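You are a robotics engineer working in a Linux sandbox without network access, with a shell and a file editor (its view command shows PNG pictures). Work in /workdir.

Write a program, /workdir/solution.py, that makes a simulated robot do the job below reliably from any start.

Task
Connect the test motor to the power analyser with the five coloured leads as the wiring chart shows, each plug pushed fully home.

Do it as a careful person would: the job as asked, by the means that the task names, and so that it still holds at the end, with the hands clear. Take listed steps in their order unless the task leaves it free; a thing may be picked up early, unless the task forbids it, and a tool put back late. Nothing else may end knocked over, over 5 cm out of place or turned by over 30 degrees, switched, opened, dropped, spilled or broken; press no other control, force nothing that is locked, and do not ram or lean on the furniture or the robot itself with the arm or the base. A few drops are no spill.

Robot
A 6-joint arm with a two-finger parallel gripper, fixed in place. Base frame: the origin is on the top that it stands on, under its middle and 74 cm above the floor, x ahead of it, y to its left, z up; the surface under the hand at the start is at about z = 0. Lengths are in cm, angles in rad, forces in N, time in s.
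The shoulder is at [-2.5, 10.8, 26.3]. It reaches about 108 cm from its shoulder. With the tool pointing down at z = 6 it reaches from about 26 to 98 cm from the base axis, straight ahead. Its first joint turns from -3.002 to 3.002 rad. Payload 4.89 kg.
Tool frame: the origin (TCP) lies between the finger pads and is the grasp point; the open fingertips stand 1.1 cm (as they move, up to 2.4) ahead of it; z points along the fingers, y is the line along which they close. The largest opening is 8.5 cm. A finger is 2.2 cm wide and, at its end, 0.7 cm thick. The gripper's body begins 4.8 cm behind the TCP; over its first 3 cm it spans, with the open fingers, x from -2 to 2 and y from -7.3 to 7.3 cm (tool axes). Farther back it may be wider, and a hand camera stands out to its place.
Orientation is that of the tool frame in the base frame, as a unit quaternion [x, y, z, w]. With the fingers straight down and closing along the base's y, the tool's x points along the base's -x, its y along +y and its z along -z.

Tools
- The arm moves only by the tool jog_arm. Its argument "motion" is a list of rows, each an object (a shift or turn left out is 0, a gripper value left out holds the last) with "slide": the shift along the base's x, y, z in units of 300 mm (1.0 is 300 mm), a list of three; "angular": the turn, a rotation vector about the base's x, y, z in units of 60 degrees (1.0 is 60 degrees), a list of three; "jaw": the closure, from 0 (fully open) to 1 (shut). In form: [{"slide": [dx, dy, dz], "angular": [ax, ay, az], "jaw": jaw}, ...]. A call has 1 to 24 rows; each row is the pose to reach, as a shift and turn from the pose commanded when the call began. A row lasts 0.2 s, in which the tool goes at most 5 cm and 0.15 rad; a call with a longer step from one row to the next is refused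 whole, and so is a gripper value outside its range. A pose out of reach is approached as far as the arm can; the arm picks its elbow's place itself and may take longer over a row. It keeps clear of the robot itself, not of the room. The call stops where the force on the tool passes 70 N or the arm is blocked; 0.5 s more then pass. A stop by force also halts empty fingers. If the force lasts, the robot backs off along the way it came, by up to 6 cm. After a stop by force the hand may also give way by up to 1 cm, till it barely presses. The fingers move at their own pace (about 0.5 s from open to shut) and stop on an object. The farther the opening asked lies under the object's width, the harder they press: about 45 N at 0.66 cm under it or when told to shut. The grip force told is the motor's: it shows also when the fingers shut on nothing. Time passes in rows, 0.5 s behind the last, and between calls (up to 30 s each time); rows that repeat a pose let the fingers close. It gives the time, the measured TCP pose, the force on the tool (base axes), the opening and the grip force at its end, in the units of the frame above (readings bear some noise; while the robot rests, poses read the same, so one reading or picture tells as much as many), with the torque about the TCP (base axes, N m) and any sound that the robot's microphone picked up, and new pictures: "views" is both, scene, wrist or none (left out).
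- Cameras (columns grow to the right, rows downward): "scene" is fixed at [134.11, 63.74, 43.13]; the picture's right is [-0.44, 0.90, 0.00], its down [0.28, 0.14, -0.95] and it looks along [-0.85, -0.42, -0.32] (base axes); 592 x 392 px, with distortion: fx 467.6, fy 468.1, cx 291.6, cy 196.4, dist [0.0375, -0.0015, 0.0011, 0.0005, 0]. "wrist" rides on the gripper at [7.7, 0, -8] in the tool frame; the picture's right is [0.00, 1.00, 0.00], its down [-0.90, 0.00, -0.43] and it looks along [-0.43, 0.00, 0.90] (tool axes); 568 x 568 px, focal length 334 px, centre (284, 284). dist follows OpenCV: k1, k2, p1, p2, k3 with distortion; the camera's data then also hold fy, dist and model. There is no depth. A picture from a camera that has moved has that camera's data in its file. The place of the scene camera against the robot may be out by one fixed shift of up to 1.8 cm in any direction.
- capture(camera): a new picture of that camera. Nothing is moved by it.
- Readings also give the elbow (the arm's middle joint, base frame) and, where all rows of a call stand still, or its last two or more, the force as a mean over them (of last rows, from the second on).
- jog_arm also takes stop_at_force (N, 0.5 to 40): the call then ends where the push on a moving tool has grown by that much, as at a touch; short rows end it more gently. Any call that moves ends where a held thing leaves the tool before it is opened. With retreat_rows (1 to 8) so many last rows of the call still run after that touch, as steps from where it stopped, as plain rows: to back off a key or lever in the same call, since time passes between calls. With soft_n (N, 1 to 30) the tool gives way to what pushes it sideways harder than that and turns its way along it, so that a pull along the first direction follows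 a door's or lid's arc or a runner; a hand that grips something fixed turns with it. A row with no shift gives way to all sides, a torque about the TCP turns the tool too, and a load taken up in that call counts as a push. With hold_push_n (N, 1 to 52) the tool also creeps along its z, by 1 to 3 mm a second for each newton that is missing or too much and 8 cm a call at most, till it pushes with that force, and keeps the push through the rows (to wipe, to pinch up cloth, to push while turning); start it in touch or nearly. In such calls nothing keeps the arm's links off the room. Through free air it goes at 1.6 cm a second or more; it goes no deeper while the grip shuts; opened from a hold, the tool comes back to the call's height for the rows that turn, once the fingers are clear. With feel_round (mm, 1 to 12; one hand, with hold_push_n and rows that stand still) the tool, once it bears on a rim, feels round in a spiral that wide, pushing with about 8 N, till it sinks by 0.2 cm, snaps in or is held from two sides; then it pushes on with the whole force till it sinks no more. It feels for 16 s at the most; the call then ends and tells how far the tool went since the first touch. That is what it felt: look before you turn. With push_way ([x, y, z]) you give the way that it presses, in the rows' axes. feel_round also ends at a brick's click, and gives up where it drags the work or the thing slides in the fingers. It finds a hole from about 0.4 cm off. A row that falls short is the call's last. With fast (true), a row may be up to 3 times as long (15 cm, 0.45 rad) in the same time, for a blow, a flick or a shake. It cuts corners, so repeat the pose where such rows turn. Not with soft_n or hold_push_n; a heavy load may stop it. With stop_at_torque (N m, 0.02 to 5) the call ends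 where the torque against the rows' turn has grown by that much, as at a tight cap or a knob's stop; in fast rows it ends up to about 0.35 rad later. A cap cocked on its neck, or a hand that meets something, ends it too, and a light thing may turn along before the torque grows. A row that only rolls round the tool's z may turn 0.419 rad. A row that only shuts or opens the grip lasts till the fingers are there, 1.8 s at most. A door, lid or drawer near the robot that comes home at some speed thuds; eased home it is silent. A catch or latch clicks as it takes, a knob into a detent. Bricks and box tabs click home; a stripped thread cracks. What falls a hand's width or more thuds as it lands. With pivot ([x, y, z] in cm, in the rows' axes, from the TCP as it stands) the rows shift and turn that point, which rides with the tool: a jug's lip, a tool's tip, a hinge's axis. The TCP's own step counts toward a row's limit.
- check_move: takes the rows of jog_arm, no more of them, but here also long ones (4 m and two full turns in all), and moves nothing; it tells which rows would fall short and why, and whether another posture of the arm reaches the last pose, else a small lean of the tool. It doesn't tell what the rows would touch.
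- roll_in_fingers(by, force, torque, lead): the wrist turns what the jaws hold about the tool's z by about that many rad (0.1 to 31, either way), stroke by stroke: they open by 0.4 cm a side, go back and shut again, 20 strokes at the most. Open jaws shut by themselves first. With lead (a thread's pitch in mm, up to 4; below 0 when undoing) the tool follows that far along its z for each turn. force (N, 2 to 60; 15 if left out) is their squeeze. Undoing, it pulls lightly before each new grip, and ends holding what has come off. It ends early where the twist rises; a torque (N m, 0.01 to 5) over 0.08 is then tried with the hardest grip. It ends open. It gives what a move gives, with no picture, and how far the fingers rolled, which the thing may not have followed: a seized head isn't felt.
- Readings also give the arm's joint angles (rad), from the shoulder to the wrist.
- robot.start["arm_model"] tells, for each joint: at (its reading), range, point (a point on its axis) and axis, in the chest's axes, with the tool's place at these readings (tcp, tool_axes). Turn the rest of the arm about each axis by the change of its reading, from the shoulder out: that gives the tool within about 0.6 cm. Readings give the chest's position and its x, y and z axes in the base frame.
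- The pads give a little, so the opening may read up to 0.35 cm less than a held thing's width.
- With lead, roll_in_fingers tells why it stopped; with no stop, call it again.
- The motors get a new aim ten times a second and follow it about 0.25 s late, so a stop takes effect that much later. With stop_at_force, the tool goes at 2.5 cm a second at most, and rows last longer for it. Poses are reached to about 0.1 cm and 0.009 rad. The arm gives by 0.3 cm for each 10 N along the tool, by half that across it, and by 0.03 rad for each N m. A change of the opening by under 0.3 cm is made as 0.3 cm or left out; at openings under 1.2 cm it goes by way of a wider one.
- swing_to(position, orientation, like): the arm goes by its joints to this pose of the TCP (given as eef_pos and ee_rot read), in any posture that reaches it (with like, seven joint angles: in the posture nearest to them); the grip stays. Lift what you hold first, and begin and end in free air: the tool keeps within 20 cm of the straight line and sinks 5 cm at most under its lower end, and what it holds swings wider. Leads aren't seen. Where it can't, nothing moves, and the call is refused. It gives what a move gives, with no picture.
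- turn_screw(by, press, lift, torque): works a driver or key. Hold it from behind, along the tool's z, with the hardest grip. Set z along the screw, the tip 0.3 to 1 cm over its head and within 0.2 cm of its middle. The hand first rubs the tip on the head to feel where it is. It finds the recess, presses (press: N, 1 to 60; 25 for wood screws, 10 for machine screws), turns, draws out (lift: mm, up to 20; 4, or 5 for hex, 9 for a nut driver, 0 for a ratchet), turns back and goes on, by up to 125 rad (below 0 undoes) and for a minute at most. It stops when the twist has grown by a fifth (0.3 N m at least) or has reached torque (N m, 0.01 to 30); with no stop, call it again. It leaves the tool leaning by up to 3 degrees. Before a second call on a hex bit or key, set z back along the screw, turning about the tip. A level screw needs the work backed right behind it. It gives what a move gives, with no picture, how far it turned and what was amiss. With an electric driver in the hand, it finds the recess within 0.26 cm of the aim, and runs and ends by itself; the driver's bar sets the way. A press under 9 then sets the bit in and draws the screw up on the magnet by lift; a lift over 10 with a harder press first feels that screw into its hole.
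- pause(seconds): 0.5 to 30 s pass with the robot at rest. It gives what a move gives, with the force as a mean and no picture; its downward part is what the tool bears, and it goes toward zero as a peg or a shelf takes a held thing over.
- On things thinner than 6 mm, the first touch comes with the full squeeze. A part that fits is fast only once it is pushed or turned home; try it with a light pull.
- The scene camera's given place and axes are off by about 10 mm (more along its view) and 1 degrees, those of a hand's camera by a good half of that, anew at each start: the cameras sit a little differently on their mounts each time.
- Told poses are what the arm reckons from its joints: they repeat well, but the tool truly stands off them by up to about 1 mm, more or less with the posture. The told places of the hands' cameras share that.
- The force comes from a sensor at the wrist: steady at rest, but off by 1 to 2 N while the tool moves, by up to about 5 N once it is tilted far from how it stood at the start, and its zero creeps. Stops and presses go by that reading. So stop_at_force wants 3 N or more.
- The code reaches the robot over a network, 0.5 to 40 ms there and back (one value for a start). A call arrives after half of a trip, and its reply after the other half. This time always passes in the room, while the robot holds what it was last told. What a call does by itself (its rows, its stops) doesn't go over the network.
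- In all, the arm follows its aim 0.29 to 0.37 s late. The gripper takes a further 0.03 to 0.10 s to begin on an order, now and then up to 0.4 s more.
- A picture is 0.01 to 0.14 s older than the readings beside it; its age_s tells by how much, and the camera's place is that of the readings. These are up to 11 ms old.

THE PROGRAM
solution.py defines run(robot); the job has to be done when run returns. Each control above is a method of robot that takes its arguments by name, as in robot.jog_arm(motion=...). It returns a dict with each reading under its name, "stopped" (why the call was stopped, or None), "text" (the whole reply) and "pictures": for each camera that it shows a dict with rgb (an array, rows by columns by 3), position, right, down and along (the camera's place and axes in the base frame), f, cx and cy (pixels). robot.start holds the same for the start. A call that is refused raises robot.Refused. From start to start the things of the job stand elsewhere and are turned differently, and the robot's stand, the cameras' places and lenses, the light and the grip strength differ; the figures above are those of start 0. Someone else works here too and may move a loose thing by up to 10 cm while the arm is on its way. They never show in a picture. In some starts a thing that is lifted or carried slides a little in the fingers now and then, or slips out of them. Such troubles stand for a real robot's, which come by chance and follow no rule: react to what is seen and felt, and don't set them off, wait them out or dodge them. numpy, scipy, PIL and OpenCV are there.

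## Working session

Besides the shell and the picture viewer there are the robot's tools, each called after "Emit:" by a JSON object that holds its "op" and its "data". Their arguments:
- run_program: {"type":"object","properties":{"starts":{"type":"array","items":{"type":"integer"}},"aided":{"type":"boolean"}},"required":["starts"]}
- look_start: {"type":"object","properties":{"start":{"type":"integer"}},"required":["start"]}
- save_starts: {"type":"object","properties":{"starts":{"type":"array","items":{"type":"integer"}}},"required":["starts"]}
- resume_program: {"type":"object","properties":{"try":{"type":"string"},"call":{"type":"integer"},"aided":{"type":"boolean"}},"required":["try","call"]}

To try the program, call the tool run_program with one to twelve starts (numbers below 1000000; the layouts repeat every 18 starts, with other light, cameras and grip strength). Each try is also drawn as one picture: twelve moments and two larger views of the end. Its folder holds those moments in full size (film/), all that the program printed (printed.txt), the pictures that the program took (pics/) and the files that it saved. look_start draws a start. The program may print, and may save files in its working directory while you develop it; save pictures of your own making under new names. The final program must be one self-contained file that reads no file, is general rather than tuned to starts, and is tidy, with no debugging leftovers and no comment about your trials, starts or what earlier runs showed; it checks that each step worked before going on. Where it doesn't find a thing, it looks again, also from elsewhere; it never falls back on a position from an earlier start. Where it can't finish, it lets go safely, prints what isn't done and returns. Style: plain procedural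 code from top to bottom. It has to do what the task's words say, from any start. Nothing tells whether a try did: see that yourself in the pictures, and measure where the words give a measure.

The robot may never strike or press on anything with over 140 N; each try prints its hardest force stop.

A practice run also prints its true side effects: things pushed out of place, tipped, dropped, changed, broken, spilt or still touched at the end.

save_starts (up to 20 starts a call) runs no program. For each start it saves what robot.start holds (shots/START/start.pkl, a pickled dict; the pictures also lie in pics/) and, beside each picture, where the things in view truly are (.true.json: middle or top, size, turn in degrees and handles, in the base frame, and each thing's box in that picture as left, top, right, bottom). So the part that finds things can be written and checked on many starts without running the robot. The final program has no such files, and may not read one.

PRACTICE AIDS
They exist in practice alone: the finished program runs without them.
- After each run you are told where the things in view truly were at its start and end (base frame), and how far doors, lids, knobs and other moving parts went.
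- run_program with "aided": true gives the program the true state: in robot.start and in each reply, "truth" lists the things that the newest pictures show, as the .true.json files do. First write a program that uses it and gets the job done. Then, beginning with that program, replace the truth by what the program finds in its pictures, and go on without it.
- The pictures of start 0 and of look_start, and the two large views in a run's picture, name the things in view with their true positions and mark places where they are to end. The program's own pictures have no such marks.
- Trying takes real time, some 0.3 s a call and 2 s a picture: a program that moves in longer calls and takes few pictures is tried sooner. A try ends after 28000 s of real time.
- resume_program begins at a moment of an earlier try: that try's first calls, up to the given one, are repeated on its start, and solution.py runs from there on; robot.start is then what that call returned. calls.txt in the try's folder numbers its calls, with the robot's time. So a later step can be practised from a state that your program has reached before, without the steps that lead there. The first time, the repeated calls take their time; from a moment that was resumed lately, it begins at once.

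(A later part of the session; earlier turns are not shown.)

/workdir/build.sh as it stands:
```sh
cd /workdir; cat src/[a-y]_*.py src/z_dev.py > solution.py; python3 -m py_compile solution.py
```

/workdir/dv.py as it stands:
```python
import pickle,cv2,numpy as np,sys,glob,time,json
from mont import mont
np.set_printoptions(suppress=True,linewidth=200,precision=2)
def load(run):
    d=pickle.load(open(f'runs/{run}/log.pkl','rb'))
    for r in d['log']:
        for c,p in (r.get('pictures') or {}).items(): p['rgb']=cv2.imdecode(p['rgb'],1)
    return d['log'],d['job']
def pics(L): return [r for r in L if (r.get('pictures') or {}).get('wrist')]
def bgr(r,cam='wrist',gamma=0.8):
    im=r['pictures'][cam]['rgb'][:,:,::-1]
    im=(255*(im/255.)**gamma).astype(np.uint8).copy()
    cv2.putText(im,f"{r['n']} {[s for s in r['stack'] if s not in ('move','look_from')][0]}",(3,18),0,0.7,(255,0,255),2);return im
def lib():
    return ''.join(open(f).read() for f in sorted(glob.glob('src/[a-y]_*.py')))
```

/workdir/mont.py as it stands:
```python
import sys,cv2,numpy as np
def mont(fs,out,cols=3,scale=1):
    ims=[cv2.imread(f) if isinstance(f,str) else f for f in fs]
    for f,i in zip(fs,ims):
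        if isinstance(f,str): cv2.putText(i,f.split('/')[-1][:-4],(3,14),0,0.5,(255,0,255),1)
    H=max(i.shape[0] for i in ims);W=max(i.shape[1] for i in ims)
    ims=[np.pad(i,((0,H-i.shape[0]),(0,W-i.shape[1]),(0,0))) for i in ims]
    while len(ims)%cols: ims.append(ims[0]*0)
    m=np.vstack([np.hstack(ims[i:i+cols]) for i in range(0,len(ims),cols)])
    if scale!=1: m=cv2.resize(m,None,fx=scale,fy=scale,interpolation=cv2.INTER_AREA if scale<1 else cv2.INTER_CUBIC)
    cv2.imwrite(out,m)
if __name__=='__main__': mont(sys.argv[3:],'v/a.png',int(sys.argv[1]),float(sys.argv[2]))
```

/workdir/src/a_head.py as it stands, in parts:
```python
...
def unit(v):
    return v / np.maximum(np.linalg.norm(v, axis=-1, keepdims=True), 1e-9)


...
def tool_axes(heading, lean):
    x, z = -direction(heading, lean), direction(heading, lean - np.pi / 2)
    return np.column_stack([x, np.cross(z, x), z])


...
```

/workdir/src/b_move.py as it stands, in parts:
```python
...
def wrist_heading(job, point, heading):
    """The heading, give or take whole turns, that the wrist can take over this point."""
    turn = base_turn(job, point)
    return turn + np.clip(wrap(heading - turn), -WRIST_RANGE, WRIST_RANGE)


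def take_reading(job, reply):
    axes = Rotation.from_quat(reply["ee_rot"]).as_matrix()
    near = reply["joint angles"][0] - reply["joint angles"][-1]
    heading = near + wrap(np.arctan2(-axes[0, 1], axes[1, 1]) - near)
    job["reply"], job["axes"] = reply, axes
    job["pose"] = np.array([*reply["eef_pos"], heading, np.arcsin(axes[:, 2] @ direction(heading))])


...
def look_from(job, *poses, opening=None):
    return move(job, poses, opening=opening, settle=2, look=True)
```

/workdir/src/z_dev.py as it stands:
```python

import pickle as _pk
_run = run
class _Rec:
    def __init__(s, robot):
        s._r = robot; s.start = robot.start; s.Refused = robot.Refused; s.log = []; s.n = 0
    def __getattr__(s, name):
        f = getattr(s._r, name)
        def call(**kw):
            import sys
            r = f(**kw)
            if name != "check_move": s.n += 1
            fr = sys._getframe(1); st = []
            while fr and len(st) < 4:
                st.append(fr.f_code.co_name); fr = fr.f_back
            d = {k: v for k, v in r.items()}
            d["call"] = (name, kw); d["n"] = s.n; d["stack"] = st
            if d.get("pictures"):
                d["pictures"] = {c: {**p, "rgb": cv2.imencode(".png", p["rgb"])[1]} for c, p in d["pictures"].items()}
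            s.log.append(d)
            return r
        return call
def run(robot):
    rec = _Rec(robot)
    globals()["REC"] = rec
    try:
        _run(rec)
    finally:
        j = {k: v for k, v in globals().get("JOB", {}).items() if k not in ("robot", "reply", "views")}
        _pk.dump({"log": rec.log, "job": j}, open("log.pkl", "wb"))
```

View /workdir/v/a.png

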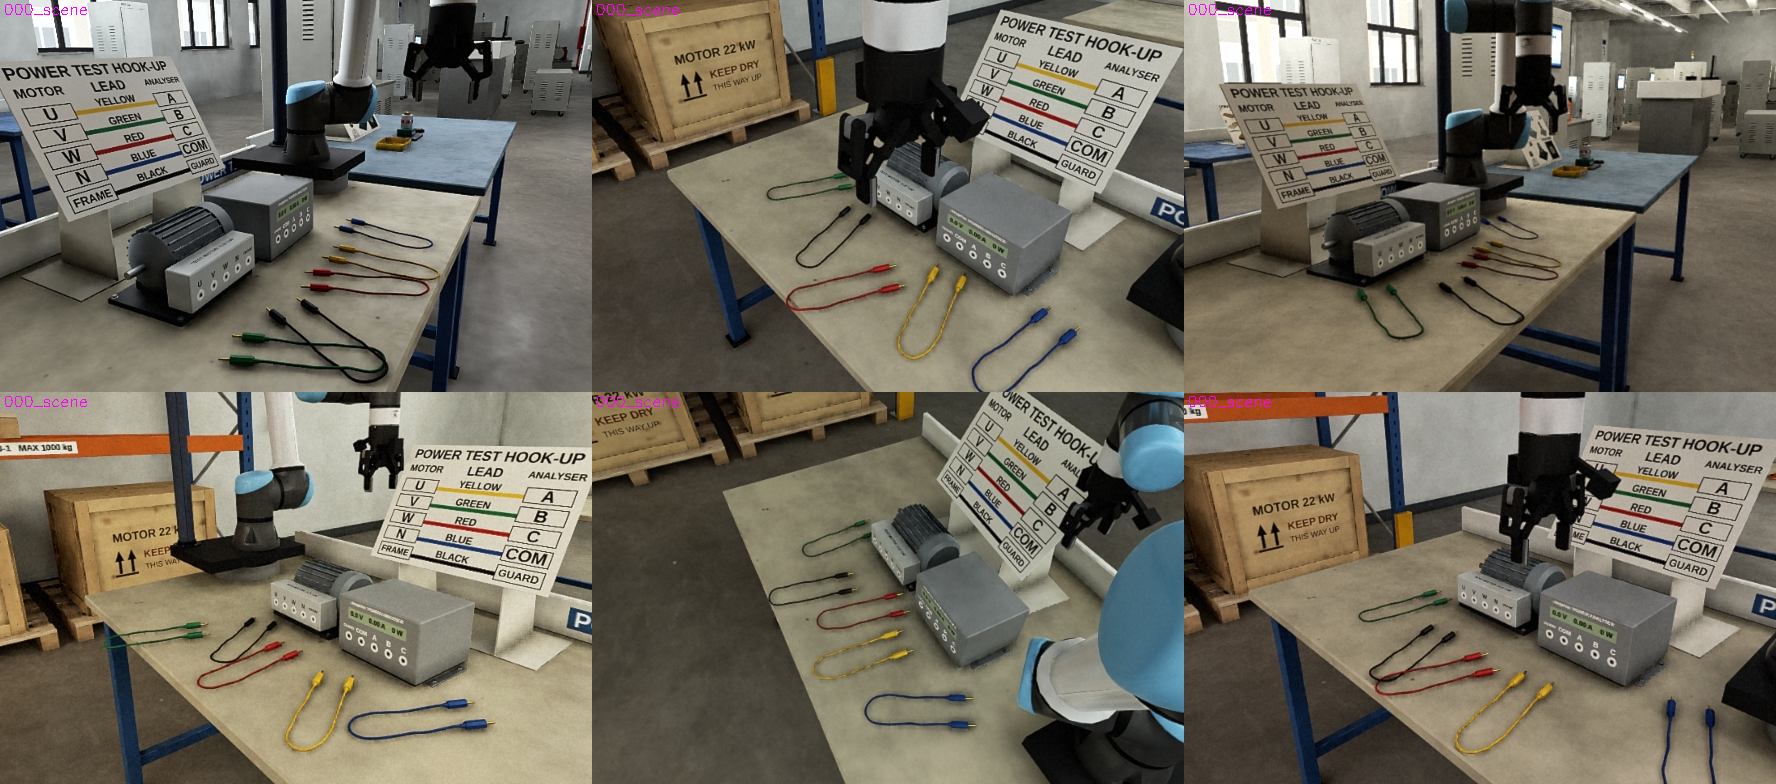

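View /workdir/runs/006_start0/film.png

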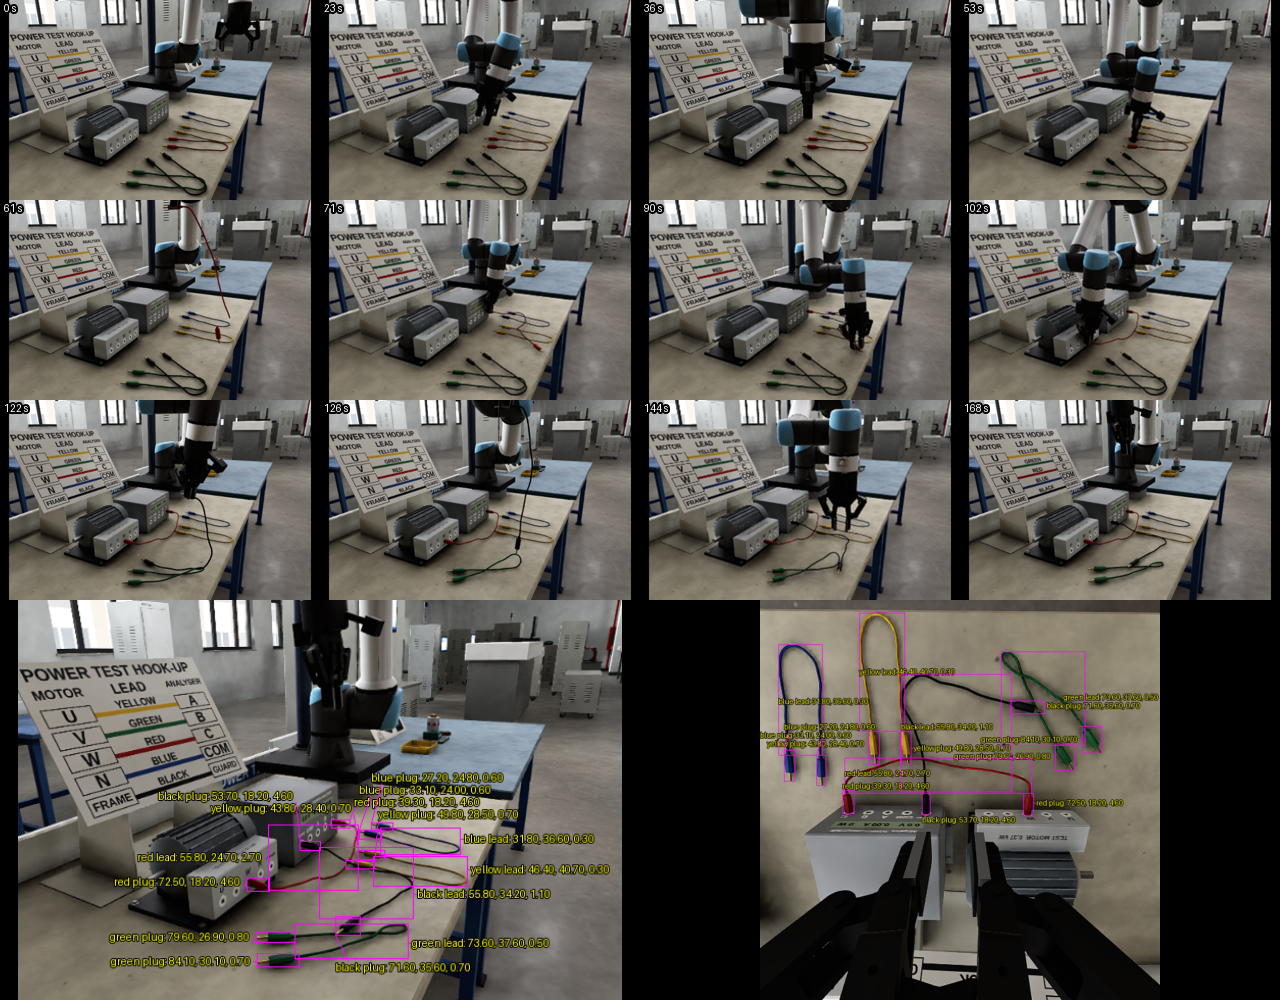

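```bash
cd /workdir && cat geo.py; python3 - <<'E'
import pickle,json,numpy as np
np.set_printoptions(suppress=True,precision=2,linewidth=200)
s=pickle.load(open('shots/0/start.pkl','rb'))
print(s.keys()); print(s['arm_model']); print(s['text'])
t=json.load(open('shots/0/pics/000_scene.true.json'))
for x in t: print(x)
E
```

```text
import numpy as np, cv2, json, pickle
def ray(p,uv):
    uv=np.array(uv,float).reshape(-1,1,2)
    K=np.array([[p['f'],0,p['cx']],[0,p.get('fy',p['f']),p['cy']],[0,0,1]])
    n=cv2.undistortPoints(uv,K,np.array(p.get('dist',[0]*5),float)).reshape(-1,2)
    d=n[:,:1]*np.array(p['right'])+n[:,1:]*np.array(p['down'])+np.array(p['along'])
    return d/np.linalg.norm(d,axis=1)[:,None]
def tri(obs):
    A=np.zeros((3,3));b=np.zeros(3)
    for p,uv in obs:
        d=ray(p,uv)[0];M=np.eye(3)-np.outer(d,d);A+=M;b+=M@np.array(p['position'])
    return np.linalg.solve(A,b)
def onz(p,uv,z):
    d=ray(p,uv);o=np.array(p['position']);return o+d*((z-o[2])/d[:,2])[:,None]
dict_keys(['stopped', 'text', 'time_s', 'eef_pos', 'ee_rot', 'ft_force', 'ft_torque', 'width', 'gripper_force', 'joint angles', 'elbow', 'chest position', 'chest axes', 'pictures', 'arm_model'])
{'at': [0.66637, 0.25115, 0.0, 1.5413, 1.79315, 1.57027, 0.66654], 'range': [[-2.96706, 2.96706], [-1.65806, 1.95477], [0.0, 0.0], [0.03491, 2.86234], [-1.15192, 4.76475], [-2.96706, 2.96706], [-3.05433, 3.05433]], 'point': [[6.0, 0.0, 0.0], [-2.53, 10.85, 0.0], [-2.53, 10.85, 0.0], [13.87, 7.08, 41.17], [43.93, 30.72, 32.56], [36.08, 40.7, 32.56], [43.94, 46.89, 22.56]], 'axis': [[0.0, 0.0, 1.0], [-0.6182, 0.786, 0.0], [0.0, 0.0, 0.0], [-0.6182, 0.786, 0.0], [0.6182, -0.786, 0.0], [-0.786, -0.6182, -0.0008], [0.0003, 0.001, -1.0]], 'slides': [False, False, False, False, False, False, False], 'tcp':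 [43.94, 46.91, 8.36], 'tool_axes': [[-1.0, 0.0001, -0.0003], [0.0001, 1.0, 0.001], [0.0003, 0.001, -1.0]]}
time_s: 0.0
eef_pos: [43.94, 46.9, 34.65]
ee_rot: [0.0, 1.0, 0.001, 0.0]
ft_force: [0.0, 0.0, 0.0]
ft_torque: [0.0, 0.0, 0.0]
width: 8.53
gripper_force: 0.1
joint angles: [0.667, 0.251, 0.0, 1.541, 1.792, 1.571, 0.667]
elbow: [13.9, 7.11, 67.51]
chest position: [-0.0, -0.0, 26.3]
chest axes: [[1.0, -0.0004, 0.0], [0.0004, 1.0, 0.0], [0.0, 0.0, 1.0]]
time_s
things
```

```bash
cd /workdir && python3 - <<'E'
import pickle,json,numpy as np
np.set_printoptions(suppress=True,precision=1,linewidth=220)
for i in range(18):
    s=pickle.load(open(f'shots/{i}/start.pkl','rb'))
    m=s['arm_model'];p=np.array(m['point'])
    t=json.load(open(f'shots/{i}/pics/000_scene.true.json'))['things']
    if i==0:
        for x in t: print(x)
    d={}
    for x in t:
        d.setdefault(x['name'],[]).append(x)
    print(i,s['chest position'],p[0],np.array(s['eef_pos']),[ (k,np.array(v[0].get('middle',v[0].get('top'))).round(0).tolist()) for k,v in d.items() if 'lead' not in k and 'plug' not in k])
    print('    ',[(k[:3],[np.array(x['middle'][:2]).round(0).astype(int).tolist() for x in v]) for k,v in d.items() if 'plug' in k])
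E
```

```text
{'name': 'yellow lead', 'centre': [46.6, 40.7, 0.3], 'corners': [[43.8, 31.2, 0.6], [49.8, 31.3, 0.6], [48.5, 48.2, 0.2], [44.8, 48.4, 0.2]], 'top_z': 0.7, 'box': [348, 251, 440, 281]}
{'name': 'yellow plug', 'centre': [49.8, 28.5, 0.6], 'size': [1.3, 1.3, 6.0], 'yaw': -179.0, 'tilt': 90, 'foot_top_z': [0.0, 1.3], 'box': [321, 255, 348, 264]}
{'name': 'yellow plug', 'centre': [43.8, 28.4, 0.6], 'size': [1.3, 1.3, 6.0], 'yaw': -179.0, 'tilt': 90, 'foot_top_z': [0.0, 1.3], 'box': [333, 245, 359, 254]}
{'name': 'green lead', 'centre': [79.6, 39.8, 0.4], 'corners': [[80.3, 30.2, 0.6], [85.5, 31.6, 0.6], [79.0, 47.5, 0.4], [74.8, 46.0, 0.2]], 'top_z': 0.7, 'box': [259, 338, 386, 373]}
{'name': 'green plug', 'centre': [86.6, 29.0, 0.6], 'size': [1.3, 1.3, 6.0], 'yaw': -158.0, 'tilt': 90, 'foot_top_z': [0.0, 1.3], 'box': [218, 355, 259, 366]}
{'name': 'green plug', 'centre': [81.2, 27.6, 0.6], 'size': [1.3, 1.3, 6.0], 'yaw': -162.0, 'tilt': 90, 'foot_top_z': [0.0, 1.3], 'box': [232, 332, 270, 343]}
{'name': 'red lead', 'centre': [55.2, 40.6, 0.3], 'corners': [[55.7, 30.6, 0.6], [61.4, 32.8, 0.6], [54.5, 48.2, 0.2], [50.7, 46.8, 0.2]], 'top_z': 0.7, 'box': [333, 272, 429, 296]}
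{'name': 'red plug', 'centre': [62.3, 30.1, 0.6], 'size': [1.3, 1.3, 6.0], 'yaw': -159.0, 'tilt': 90, 'foot_top_z': [0.0, 1.3], 'box': [300, 283, 333, 292]}
{'name': 'red plug', 'centre': [56.7, 28.0, 0.6], 'size': [1.3, 1.3, 6.0], 'yaw': -159.0, 'tilt': 90, 'foot_top_z': [0.0, 1.3], 'box': [304, 268, 334, 276]}
{'name': 'blue lead', 'centre': [31.8, 36.6, 0.3], 'corners': [[33.5, 26.8, 0.6], [35.1, 42.8, 0.2], [30.8, 44.4, 0.2], [27.6, 27.6, 0.6]], 'top_z': 0.7, 'box': [355, 223, 433, 249]}
{'name': 'blue plug', 'centre': [33.1, 24.0, 0.6], 'size': [1.3, 1.3, 6.0], 'yaw': 172.0, 'tilt': 90, 'foot_top_z': [0.0, 1.3], 'box': [334, 225, 356, 234]}
{'name': 'blue plug', 'centre': [27.2, 24.8, 0.6], 'size': [1.3, 1.3, 6.0], 'yaw': 172.0, 'tilt': 90, 'foot_top_z': [0.0, 1.3], 'box': [346, 218, 367, 226]}
{'name': 'black lead', 'centre': [76.9, 40.7, 0.5], 'corners': [[75.3, 30.6, 0.7], [82.2, 46.3, 0.2], [78.2, 48.4, 0.6], [70.0, 33.9, 0.6]], 'top_z': 0.8, 'box': [285, 312, 388, 384]}
{'name': 'black plug', 'centre': [74.1, 28.1, 0.7], 'size': [1.3, 1.3, 6.0], 'yaw': 154.0, 'tilt': 89, 'foot_top_z': [0.0, 1.4], 'box': [266, 307, 288, 325]}
{'name': 'black plug', 'centre': [68.8, 31.4, 0.6], 'size': [1.3, 1.3, 6.0], 'yaw': 155.0, 'tilt': 90, 'foot_top_z': [0.0, 1.3], 'box': [296, 297, 320, 315]}
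0 [-0.0, -0.0, 26.3] [6. 0. 0.] [43.9 46.9 34.6] []Traceback (most recent call last):
  File "<stdin>", line 13, in <module>
KeyError: 'middle'
```

```bash
cd /workdir && cat > src/e_main.py <<'E'

def run(robot):
    job = {"robot": robot, "mount": np.zeros(6), "axis": np.array(robot.start["arm_model"]["point"][0][:2]),'done':{}}
    globals()["JOB"] = job
    take_reading(job, robot.start)
    def chk(p):
        p=np.array(p,float);p[3]=wrist_heading(job,p,p[3])
        rows=[]
        for s in (0.5,1):
            q=job['pose']+(p-job['pose'])*s
            if s<1: q[:2]=p[:2]+6*unit(p[:2]-job['axis'])
            rows.append({"slide": ((q[:3] - job["pose"][:3]) / 30).tolist(),
                   "angular": (Rotation.from_matrix(tool_axes(*q[3:]) @ job["axes"].T).as_rotvec() * 3 / np.pi).tolist()})
        return robot.check_move(motion=rows)
    out=open('chk.txt','w')
    for a in (0.4,0.9,1.2):
        for r in (15,17,19,21,23,25,27,30):
            for h in (-1.57,-2.1,-1.0):
                p=[6+r*np.cos(a),r*np.sin(a),2.6,h,0.17]
                c=chk(p);print(a,r,h,np.round(p[:2],1),{k:v for k,v in c.items() if k!='pictures'},file=out)
    for p in ([80,35,52,0.2,0.17],[80,35,52,0.2,0.6],[90,35,52,0.2,0.9],[95,35,52,0.2,0.9],[94,30,2.6,-1.57,0.17],[97,30,2.6,-1.57,0.17]):
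        print(p,chk(p),file=out)
    out.close()
    robot.capture(camera='scene')
    look_from(job,[30,25,30,-2.4,0.0],opening=8.5)
    look_from(job,[32,12,30,-2.4,0.0],opening=8.5)
    look_from(job,[30,25,14,-2.2,0.5],opening=8.5)
E
sh build.sh
```

```text
(no output)
```

```bash
cd /workdir && python3 - <<'E'
import pickle,json,numpy as np
np.set_printoptions(suppress=True,precision=1,linewidth=220)
for i in range(18):
    s=pickle.load(open(f'shots/{i}/start.pkl','rb'))
    m=s['arm_model'];p=np.array(m['point'])
    t=json.load(open(f'shots/{i}/pics/000_scene.true.json'))['things']
    d={}
    for x in t:
        d.setdefault(x['name'],[]).append(x)
    print(i,s['chest position'][2],[(k[:3],[np.array(x['centre'][:2]).round(0).astype(int).tolist() for x in v]) for k,v in sorted(d.items()) if 'plug' in k])
E
grep -h calib runs/004_start*/printed.txt runs/006_start*/printed.txt | cut -c1-200
```

```text
0 26.3 [('bla', [[74, 28], [69, 31]]), ('blu', [[33, 24], [27, 25]]), ('gre', [[87, 29], [81, 28]]), ('red', [[62, 30], [57, 28]]), ('yel', [[50, 28], [44, 28]])]
1 26.31 [('bla', [[72, 22], [66, 23]]), ('blu', [[24, 24], [18, 23]]), ('gre', [[86, 21], [80, 21]]), ('red', [[59, 28], [53, 29]]), ('yel', [[46, 26], [42, 27]])]
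2 26.3 [('bla', [[79, 26], [74, 30]]), ('blu', [[28, 18], [22, 21]]), ('gre', [[85, 37], [80, 38]]), ('red', [[60, 27], [54, 25]]), ('yel', [[48, 31], [43, 29]])]
3 26.29 [('bla', [[75, 29], [70, 27]]), ('blu', [[25, 22], [19, 22]]), ('gre', [[89, 20], [84, 22]]), ('red', [[54, 36], [48, 38]]), ('yel', [[46, 29], [40, 26]])]
4 26.3 [('bla', [[76, 31], [71, 28]]), ('blu', [[40, 22], [35, 26]]), ('gre', [[92, 29], [86, 28]]), ('red', [[62, 26], [58, 30]]), ('yel', [[52, 28], [47, 26]])]
5 26.3 [('bla', [[76, 23], [71, 26]]), ('blu', [[30, 16], [24, 16]]), ('gre', [[90, 21], [84, 19]]), ('red', [[60, 19], [54, 17]]), ('yel', [[47, 23], [41, 23]])]
6 26.31 [('bla', [[41, -22], [47, -24]]), ('blu', [[86, -27], [92, -27]]), ('gre', [[40, -36], [46, -35]]), ('red', [[55, -23], [61, -22]]), ('yel', [[71, -29], [77, -27]])]
7 26.29 [('bla', [[66, 31], [61, 33]]), ('blu', [[17, 13], [12, 16]]), ('gre', [[77, 18], [72, 22]]), ('red', [[52, 28], [46, 28]]), ('yel', [[41, 25], [35, 26]])]
8 26.31 [('bla', [[68, 20], [62, 18]]), ('blu', [[36, 26], [30, 27]]), ('gre', [[90, 17], [84, 18]]), ('red', [[58, 19], [52, 17]]), ('yel', [[46, 21], [41, 18]])]
9 26.29 [('bla', [[39, -24], [44, -21]]), ('blu', [[92, -16], [98, -19]]), ('gre', [[32, -36], [38, -38]]), ('red', [[54, -27], [60, -27]]), ('yel', [[70, -29], [76, -26]])]
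10 26.3 [('bla', [[74, 39], [68, 41]]), ('blu', [[42, 38], [36, 35]]), ('gre', [[85, 31], [80, 30]]), ('red', [[65, 31], [59, 32]]), ('yel', [[48, 32], [42, 30]])]
11 26.3 [('bla', [[66, 25], [60, 24]]), ('blu', [[23, 19], [17, 17]]), ('gre', [[77, 28], [72, 25]]), ('red', [[53, 21], [48, 24]]), ('yel', [[41, 23], [35, 22]])]
12 26.31 [('bla', [[81, 19], [76, 22]]), ('blu', [[35, 23], [30, 25]]), ('gre', [[92, 25], [86, 24]]), ('red', [[64, 22], [58, 24]]), ('yel', [[54, 22], [48, 22]])]
13 26.29 [('bla', [[75, 24], [69, 25]]), ('blu', [[30, 16], [25, 19]]), ('gre', [[93, 10], [87, 10]]), ('red', [[62, 15], [56, 17]]), ('yel', [[52, 21], [46, 22]])]
14 26.28 [('bla', [[74, 27], [68, 26]]), ('blu', [[34, 32], [29, 29]]), ('gre', [[80, 34], [75, 37]]), ('red', [[57, 36], [52, 34]]), ('yel', [[44, 36], [40, 35]])]
15 26.29 [('bla', [[67, 25], [61, 24]]), ('blu', [[22, 27], [17, 25]]), ('gre', [[69, 34], [63, 36]]), ('red', [[51, 28], [46, 31]]), ('yel', [[40, 23], [34, 22]])]
16 26.3 [('bla', [[70, 18], [64, 19]]), ('blu', [[30, 18], [24, 19]]), ('gre', [[81, 16], [75, 16]]), ('red', [[55, 22], [49, 22]]), ('yel', [[43, 18], [37, 18]])]
17 26.3 [('bla', [[73, 24], [68, 23]]), ('blu', [[23, 11], [17, 9]]), ('gre', [[88, 11], [82, 13]]), ('red', [[58, 25], [52, 27]]), ('yel', [[46, 24], [41, 23]])]
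calib [ 0.219  0.514 -0.383  0.005 -0.    -0.009] [[72.518, 17.04, 4.545, 4.712], [46.526, 17.034, 4.541, 4.712]] 36 0.1 [0.02, 0.29]
calib [ 0.398  0.16  -0.301 -0.009  0.008  0.003] [[67.395, 17.085, 4.561, -1.571], [41.411, 17.049, 4.561, -1.571]] 38 0.1 [0.0, 0.27]
calib [ 0.324  0.077  0.315 -0.007 -0.003 -0.002] [[72.523, 17.026, 4.539, -1.571], [46.53, 17.009, 4.546, 4.713]] 38 0.14 [0.03, 0.31]
calib [-0.299 -0.456 -0.098  0.006  0.002  0.008] [[67.567, 21.963, 4.58, -1.572], [41.56, 21.988, 4.568, -1.572]] 38 0.1 [0.07, 0.32]
calib [-0.474 -0.243 -0.119  0.003  0.005 -0.   ] [[72.533, 17.039, 4.509, 4.711], [46.532, 17.032, 4.493, 4.71]] 38 0.13 [0.03, 0.26]
calib [ 0.662  0.533 -0.557  0.002  0.01   0.006] [[72.477, 12.097, 4.544, -1.569], [46.472, 12.068, 4.57, -1.57]] 39 0.13 [0.01, 0.26]
calib [-0.031 -0.012  0.446  0.007  0.01   0.002] [[47.524, -17.034, 4.637, 1.571], [73.507, -17.015, 4.612, 1.572]] 38 0.12 [0.01, 0.27]
calib [ 0.422 -0.901 -0.356 -0.005  0.007  0.009] [[62.563, 17.052, 4.297, -1.573], [36.542, 17.081, 4.285, -1.571]] 34 0.2 [0.02, 0.3]
calib [ 0.623  0.236 -0.636 -0.003  0.007  0.003] [[67.462, 11.982, 4.567, -1.572], [41.467, 11.995, 4.572, -1.572]] 39 0.12 [0.04, 0.31]
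calib [ 0.247  0.562 -0.407  0.004 -0.001 -0.009] [[72.572, 17.036, 4.561, 4.712], [46.558, 17.03, 4.555, 4.711]] 38 0.15 [0.01, 0.29]
calib [-0.739 -0.427  0.686  0.001  0.003 -0.009] [[72.466, 21.906, 4.471, 4.711], [46.448, 21.92, 4.478, 4.712]] 36 0.12 [0.07, 0.33]
calib [-0.546  0.077 -0.1   -0.     0.002  0.002] [[62.513, 17.005, 4.577, -1.571], [36.515, 16.998, 4.574, -1.57]] 38 0.08 [-0.01, 0.27]
calib [ 0.676  0.13  -1.135 -0.008 -0.004 -0.005] [[47.473, -17.066, 4.493, 1.569], [73.446, -17.093, 4.479, 1.57]] 41 0.12 [0.07, 0.3]
```

Emit:
{"op": "run_program", "data": {"starts": [7,17]}}

```text
start 7: the program ran to its end; ended at 10 s after 82 calls; force stops 0; side effects: none; picture: runs/007_start7/film.png
truly, at the start (base frame, cm): yellow lead middle [39.9, 38.0, 0.3]; yellow plug middle [40.9, 25.4, 0.6], turned 171.0 degrees; yellow plug middle [35.0, 26.3, 0.6], turned 171.0 degrees; green lead middle [81.6, 30.1, 0.3]; green plug middle [77.2, 18.2, 0.6], turned 146.0 degrees; green plug middle [72.2, 21.6, 0.6], turned 146.0 degrees; red lead middle [48.6, 40.0, 0.3]; red plug middle [52.1, 27.9, 0.6], turned -178.0 degrees; red plug middle [46.1, 27.6, 0.6], turned -178.0 degrees; blue lead middle [20.3, 25.2, 0.3]; blue plug middle [16.7, 13.1, 0.6], turned 150.0 degrees; blue plug middle [11.5, 16.2, 0.6], turned 150.0 degrees; black lead middle [69.1, 42.8, 0.3]; black plug middle [66.0, 30.6, 0.6], turned 152.0 degrees; black plug middle [60.7, 33.4, 0.6], turned 152.0 degrees
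truly, at the end (base frame, cm): yellow lead middle [39.9, 38.0, 0.3]; yellow plug middle [40.9, 25.4, 0.6], turned 171.0 degrees; yellow plug middle [35.0, 26.3, 0.6], turned 171.0 degrees; green lead middle [81.6, 30.1, 0.3]; green plug middle [77.2, 18.2, 0.6], turned 146.0 degrees; green plug middle [72.2, 21.6, 0.6], turned 146.0 degrees; red lead middle [48.6, 40.0, 0.3]; red plug middle [52.1, 27.9, 0.6], turned -178.0 degrees; red plug middle [46.1, 27.6, 0.6], turned -178.0 degrees; blue lead middle [20.3, 25.2, 0.3]; blue plug middle [16.7, 13.1, 0.6], turned 150.0 degrees; blue plug middle [11.5, 16.2, 0.6], turned 150.0 degrees; black lead middle [69.1, 42.8, 0.3]; black plug middle [66.0, 30.6, 0.6], turned 152.0 degrees; black plug middle [60.7, 33.4, 0.6], turned 152.0 degrees

start 17: the program ran to its end; ended at 9 s after 82 calls; force stops 0; side effects: none; picture: runs/007_start17/film.png
truly, at the start (base frame, cm): yellow lead middle [41.7, 35.7, 0.3]; yellow plug middle [46.5, 24.1, 0.6], turned -171.0 degrees; yellow plug middle [40.6, 23.1, 0.6], turned -171.0 degrees; green lead middle [87.7, 24.0, 0.3]; green plug middle [88.0, 11.4, 0.6], turned 168.0 degrees; green plug middle [82.1, 12.7, 0.6], turned 168.0 degrees; red lead middle [59.6, 37.2, 0.4]; red plug middle [57.6, 24.7, 0.6], turned 160.0 degrees; red plug middle [52.1, 27.0, 0.6], turned 156.0 degrees; blue lead middle [15.2, 21.4, 0.3]; blue plug middle [22.7, 11.2, 0.6], turned -157.0 degrees; blue plug middle [17.2, 8.9, 0.6], turned -157.0 degrees; black lead middle [67.4, 35.6, 0.4]; black plug middle [73.3, 24.3, 0.6], turned -166.0 degrees; black plug middle [67.5, 22.9, 0.6], turned -168.0 degrees
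truly, at the end (base frame, cm): yellow lead middle [41.7, 35.7, 0.3]; yellow plug middle [46.5, 24.1, 0.6], turned -171.0 degrees; yellow plug middle [40.6, 23.1, 0.6], turned -171.0 degrees; green lead middle [87.7, 24.0, 0.3]; green plug middle [88.0, 11.4, 0.6], turned 168.0 degrees; green plug middle [82.1, 12.7, 0.6], turned 168.0 degrees; red lead middle [59.6, 37.2, 0.4]; red plug middle [57.6, 24.7, 0.6], turned 160.0 degrees; red plug middle [52.1, 27.0, 0.6], turned 156.0 degrees; blue lead middle [15.2, 21.4, 0.3]; blue plug middle [22.7, 11.2, 0.6], turned -157.0 degrees; blue plug middle [17.2, 8.9, 0.6], turned -157.0 degrees; black lead middle [67.4, 35.6, 0.4]; black plug middle [73.3, 24.3, 0.6], turned -166.0 degrees; black plug middle [67.5, 22.9, 0.6], turned -168.0 degrees
```

```bash
cd /workdir && head -c 1500 runs/007_start7/chk.txt; echo; python3 - <<'E'
import re
for l in open('runs/007_start7/chk.txt'):
    print(l[:40].split('{')[0], re.sub(r'\s+',' ',l.split("'text':")[1])[:150])
E
python3 - <<'E'
from dv import *
ims=[]
for s in (7,17):
    L,J=load(f'007_start{s}')
    ims+=[bgr(r) for r in pics(L)]
mont(ims,'v/a.png',3,1)
E
```

```text
0.4 15 -1.57 [19.8  5.8] {'stopped': None, 'text': "would fall short: row 1, 2 (row 1: the arm would meet the robot's body; short by 0.6 cm and 0.017 rad; no clear posture reaches the last pose from here; it does with the tool turned by [0.0, 0.524, -0.087] rad about the base axes)", 'would fall short': "row 1, 2 (row 1: the arm would meet the robot's body; short by 0.6 cm and 0.017 rad; no clear posture reaches the last pose from here; it does with the tool turned by [0.0, 0.524, -0.087] rad about the base axes)"}
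0.4 15 -2.1 [19.8  5.8] {'stopped': None, 'text': "would fall short: row 2 (row 2: the arm would meet the robot's body; short by 15.7 cm and 1.047 rad; no clear posture reaches the last pose from here; it does with the tool turned by [-0.14, 0.506, -0.07] rad about the base axes)", 'would fall short': "row 2 (row 2: the arm would meet the robot's body; short by 15.7 cm and 1.047 rad; no clear posture reaches the last pose from here; it does with the tool turned by [-0.14, 0.506, -0.07] rad about the base axes)"}
0.4 15 -1.0 [19.8  5.8] {'stopped': None, 'text': "would fall short: row 1, 2 (row 1: the arm would meet the robot's body; short by 2.4 cm and 0.035 rad; no clear posture reaches the last pose from here)", 'would fall short': "row 1, 2 (row 1: the arm would meet the robot's body; short by 2.4 cm and 0.035 rad; no clear posture reaches the last pose from here)"}
0.4 17 -1.57 [21.7  6.6] {'stopped': None, 'text': "would fall short: row 2 (row 2: the arm would
0.4 15 -1.57 [19.8  5.8]   "would fall short: row 1, 2 (row 1: the arm would meet the robot's body; short by 0.6 cm and 0.017 rad; no clear posture reaches the last pose from h
0.4 15 -2.1 [19.8  5.8]   "would fall short: row 2 (row 2: the arm would meet the robot's body; short by 15.7 cm and 1.047 rad; no clear posture reaches the last pose from her
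0.4 15 -1.0 [19.8  5.8]   "would fall short: row 1, 2 (row 1: the arm would meet the robot's body; short by 2.4 cm and 0.035 rad; no clear posture reaches the last pose from h
0.4 17 -1.57 [21.7  6.6]   "would fall short: row 2 (row 2: the arm would meet the robot's body; short by 14.9 cm and 0.75 rad; no clear posture reaches the last pose from here
0.4 17 -2.1 [21.7  6.6]   "would fall short: row 2 (row 2: the arm would meet the robot's body; short by 14.2 cm and 0.925 rad; no clear posture reaches the last pose from her
0.4 17 -1.0 [21.7  6.6]   "would fall short: row 2 (row 2: the arm would meet the robot's body; short by 15.7 cm and 0.506 rad; no clear posture reaches the last pose from her
0.4 19 -1.57 [23.5  7.4]   "would fall short: row 2 (row 2: the arm would meet the robot's body; short by 13.3 cm and 0.663 rad; another posture of the arm reaches the last pos
0.4 19 -2.1 [23.5  7.4]   "would fall short: row 2 (row 2: the arm would meet the robot's body; short by 12.2 cm and 0.803 rad; another posture of the arm reaches the last pos
0.4 19 -1.0 [23.5  7.4]   "would fall short: row 2 (row 2: the arm would meet the robot's body; short by 14.0 cm and 0.454 rad; no clear posture reaches the last pose from her
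0.4 21 -1.57 [25.3  8.2]   "would fall short: row 2 (row 2: the arm would meet the robot's body; short by 11.3 cm and 0.559 rad; another posture of the arm reaches the last pos
0.4 21 -2.1 [25.3  8.2]   "would fall short: row 2 (row 2: the arm would meet the robot's body; short by 9.6 cm and 0.628 rad; another posture of the arm reaches the last pose
0.4 21 -1.0 [25.3  8.2]   "would fall short: row 2 (row 2: the arm would meet the robot's body; short by 12.4 cm and 0.401 rad; another posture of the arm reaches the last pos
0.4 23 -1.57 [27.2  9. ]   "would fall short: row 2 (row 2: the arm would meet the robot's body; short by 8.4 cm and 0.419 rad; another posture of the arm reaches the last pose
0.4 23 -2.1 [27.2  9. ]   "would fall short: row 2 (row 2: the arm would meet the robot's body; short by 5.3 cm and 0.349 rad; no clear posture reaches the last pose from here
0.4 23 -1.0 [27.2  9. ]   "would fall short: row 2 (row 2: the arm would meet the robot's body; short by 10.3 cm and 0.332 rad; another posture of the arm reaches the last pos
0.4 25 -1.57 [29.   9.7]   "would fall short: row 2 (row 2: the arm would meet the robot's body; short by 4.1 cm and 0.209 rad; no clear posture reaches the last pose from here
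0.4 25 -2.1 [29.   9.7]   'every row is in reach', 'every row is in reach': ''} 
0.4 25 -1.0 [29.   9.7]   "would fall short: row 2 (row 2: the arm would meet the robot's body; short by 7.5 cm and 0.227 rad; another posture of the arm reaches the last pose
0.4 27 -1.57 [30.9 10.5]   'every row is in reach', 'every row is in reach': ''} 
0.4 27 -2.1 [30.9 10.5]   'every row is in reach', 'every row is in reach': ''} 
0.4 27 -1.0 [30.9 10.5]   "would fall short: row 2 (row 2: the arm would meet the robot's body; short by 4.4 cm and 0.14 rad; no clear posture reaches the last pose from here;
0.4 30 -1.57 [33.6 11.7]   'every row is in reach', 'every row is in reach': ''} 
0.4 30 -2.1 [33.6 11.7]   'every row is in reach', 'every row is in reach': ''} 
0.4 30 -1.0 [33.6 11.7]   'every row is in reach', 'every row is in reach': ''} 
0.9 15 -1.57 [15.3 11.7]   "would fall short: row 2 (row 2: the arm would meet the robot's body; short by 15.2 cm and 0.768 rad; no clear posture reaches the last pose from her
0.9 15 -2.1 [15.3 11.7]   "would fall short: row 2 (row 2: the arm would meet the robot's body; short by 14.5 cm and 0.96 rad; no clear posture reaches the last pose from here
0.9 15 -1.0 [15.3 11.7]   "would fall short: row 2 (row 2: the arm would meet the robot's body; short by 15.8 cm and 0.506 rad; no clear posture reaches the last pose from her
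0.9 17 -1.57 [16.6 13.3]   "would fall short: row 2 (row 2: the arm would meet the robot's body; short by 13.6 cm and 0.681 rad; no clear posture reaches the last pose from her
0.9 17 -2.1 [16.6 13.3]   "would fall short: row 2 (row 2: the arm would meet the robot's body; short by 12.7 cm and 0.838 rad; another posture of the arm reaches the last pos
0.9 17 -1.0 [16.6 13.3]   "would fall short: row 2 (row 2: the arm would meet the robot's body; short by 14.5 cm and 0.471 rad; no clear posture reaches the last pose from her
0.9 19 -1.57 [17.8 14.9]   "would fall short: row 2 (row 2: the arm would meet the robot's body; short by 11.7 cm and 0.576 rad; another posture of the arm reaches the last pos
0.9 19 -2.1 [17.8 14.9]   "would fall short: row 2 (row 2: the arm would meet the robot's body; short by 10.4 cm and 0.698 rad; another posture of the arm reaches the last pos
0.9 19 -1.0 [17.8 14.9]   "would fall short: row 2 (row 2: the arm would meet the robot's body; short by 12.9 cm and 0.419 rad; no clear posture reaches the last pose from her
0.9 21 -1.57 [19.1 16.4]   "would fall short: row 2 (row 2: the arm would meet the robot's body; short by 9.2 cm and 0.454 rad; another posture of the arm reaches the last pose
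0.9 21 -2.1 [19.1 16.4]   "would fall short: row 2 (row 2: the arm would meet the robot's body; short by 7.5 cm and 0.506 rad; another posture of the arm reaches the last pose
0.9 21 -1.0 [19.1 16.4]   "would fall short: row 2 (row 2: the arm would meet the robot's body; short by 10.9 cm and 0.349 rad; no clear posture reaches the last pose from her
0.9 23 -1.57 [20.3 18. ]   "would fall short: row 2 (row 2: the arm would meet the robot's body; short by 5.1 cm and 0.262 rad; no clear posture reaches the last pose from here
0.9 23 -2.1 [20.3 18. ]   "would fall short: row 2 (row 2: the arm would meet the robot's body; short by 2.6 cm and 0.175 rad; no clear posture reaches the last pose from here
0.9 23 -1.0 [20.3 18. ]   "would fall short: row 2 (row 2: the arm would meet the robot's body; short by 8.1 cm and 0.244 rad; another posture of the arm reaches the last pose
0.9 25 -1.57 [21.5 19.6]   'every row is in reach', 'every row is in reach': ''} 
0.9 25 -2.1 [21.5 19.6]   'every row is in reach', 'every row is in reach': ''} 
0.9 25 -1.0 [21.5 19.6]   "would fall short: row 2 (row 2: the arm would meet the robot's body; short by 4.2 cm and 0.14 rad; no clear posture reaches the last pose from here;
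0.9 27 -1.57 [22.8 21.1]   'every row is in reach', 'every row is in reach': ''} 
0.9 27 -2.1 [22.8 21.1]   'every row is in reach', 'every row is in reach': ''} 
0.9 27 -1.0 [22.8 21.1]   'every row is in reach', 'every row is in reach': ''} 
0.9 30 -1.57 [24.6 23.5]   'every row is in reach', 'every row is in reach': ''} 
0.9 30 -2.1 [24.6 23.5]   'every row is in reach', 'every row is in reach': ''} 
0.9 30 -1.0 [24.6 23.5]   'every row is in reach', 'every row is in reach': ''} 
1.2 15 -1.57 [11.4 14. ]   "would fall short: row 1, 2 (row 1: the arm would meet the robot's body; short by 10.9 cm and 0.192 rad; no clear posture reaches the last pose from 
1.2 15 -2.1 [11.4 14. ]   "would fall short: row 1, 2 (row 1: the arm would meet the robot's body; short by 10.6 cm and 0.244 rad; no clear posture reaches the last pose from 
1.2 15 -1.0 [11.4 14. ]   "would fall short: row 1, 2 (row 1: the arm would meet the robot's body; short by 11.0 cm and 0.122 rad; no clear posture reaches the last pose from 
1.2 17 -1.57 [12.2 15.8]   "would fall short: row 1, 2 (row 1: the arm would meet the robot's body; short by 9.3 cm and 0.175 rad; another posture of the arm reaches the last p
1.2 17 -2.1 [12.2 15.8]   "would fall short: row 1, 2 (row 1: the arm would meet the robot's body; short by 8.9 cm and 0.227 rad; another posture of the arm reaches the last p
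1.2 17 -1.0 [12.2 15.8]   "would fall short: row 1, 2 (row 1: the arm would meet the robot's body; short by 9.6 cm and 0.105 rad; no clear posture reaches the last pose from h
1.2 19 -1.57 [12.9 17.7]   "would fall short: row 1, 2 (row 1: the arm would meet the robot's body; short by 7.2 cm and 0.14 rad; another posture of the arm reaches the last po
1.2 19 -2.1 [12.9 17.7]   "would fall short: row 1, 2 (row 1: the arm would meet the robot's body; short by 6.7 cm and 0.192 rad; another posture of the arm reaches the last p
1.2 19 -1.0 [12.9 17.7]   "would fall short: row 1, 2 (row 1: the arm would meet the robot's body; short by 7.6 cm and 0.105 rad; another posture of the arm reaches the last p
1.2 21 -1.57 [13.6 19.6]   "would fall short: row 1, 2 (row 1: the arm would meet the robot's body; short by 4.5 cm and 0.087 rad; another posture of the arm reaches the last p
1.2 21 -2.1 [13.6 19.6]   "would fall short: row 1, 2 (row 1: the arm would meet the robot's body; short by 3.9 cm and 0.105 rad; another posture of the arm reaches the last p
1.2 21 -1.0 [13.6 19.6]   "would fall short: row 1, 2 (row 1: the arm would meet the robot's body; short by 5.1 cm and 0.07 rad; another posture of the arm reaches the last po
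1.2 23 -1.57 [14.3 21.4]   "would fall short: row 1, 2 (row 1: the arm would meet the robot's body; short by 0.7 cm and 0.017 rad; no clear posture reaches the last pose from h
1.2 23 -2.1 [14.3 21.4]   "would fall short: row 2 (row 2: the arm would meet the robot's body; short by 2.2 cm and 0.14 rad; no clear posture reaches the last pose from here;
1.2 23 -1.0 [14.3 21.4]   "would fall short: row 1, 2 (row 1: the arm would meet the robot's body; short by 1.6 cm and 0.017 rad; no clear posture reaches the last pose from h
1.2 25 -1.57 [15.1 23.3]   'every row is in reach', 'every row is in reach': ''} 
1.2 25 -2.1 [15.1 23.3]   'every row is in reach', 'every row is in reach': ''} 
1.2 25 -1.0 [15.1 23.3]   "would fall short: row 2 (row 2: the arm would meet the robot's body; short by 1.9 cm and 0.052 rad; no clear posture reaches the last pose from here
1.2 27 -1.57 [15.8 25.2]   'every row is in reach', 'every row is in reach': ''} 
1.2 27 -2.1 [15.8 25.2]   'every row is in reach', 'every row is in reach': ''} 
1.2 27 -1.0 [15.8 25.2]   'every row is in reach', 'every row is in reach': ''} 
1.2 30 -1.57 [16.9 28. ]   'every row is in reach', 'every row is in reach': ''} 
1.2 30 -2.1 [16.9 28. ]   'every row is in reach', 'every row is in reach': ''} 
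1.2 30 -1.0 [16.9 28. ]   'every row is in reach', 'every row is in reach': ''} 
[80, 35, 52, 0.2, 0.17]   'would fall short: row 1, 2 (row 1: joint 3 at its end (1 is at the shoulder); short by 3.3 cm and 0.017 rad; no clear posture reaches the last pose 
[80, 35, 52, 0.2, 0.6]   'every row is in reach', 'every row is in reach': '', 'pictures': {}} 
[90, 35, 52, 0.2, 0.9]   'would fall short: row 1 (row 1: joint 3 at its end (1 is at the shoulder); short by 3.0 cm and 0.017 rad; another posture of the arm reaches the las
[95, 35, 52, 0.2, 0.9]   'would fall short: row 1, 2 (row 1: joint 3 at its end (1 is at the shoulder); short by 9.2 cm and 0.07 rad; another posture of the arm reaches the l
[94, 30, 2.6, -1.57, 0.17]   'would fall short: row 1, 2 (row 1: joint 3 at its end (1 is at the shoulder); short by 8.6 cm and 0.122 rad; no clear posture reaches the last pose 
[97, 30, 2.6, -1.57, 0.17]   'would fall short: row 1, 2 (row 1: joint 3 at its end (1 is at the shoulder); short by 12.2 cm and 0.175 rad; no clear posture reaches the last pose
```

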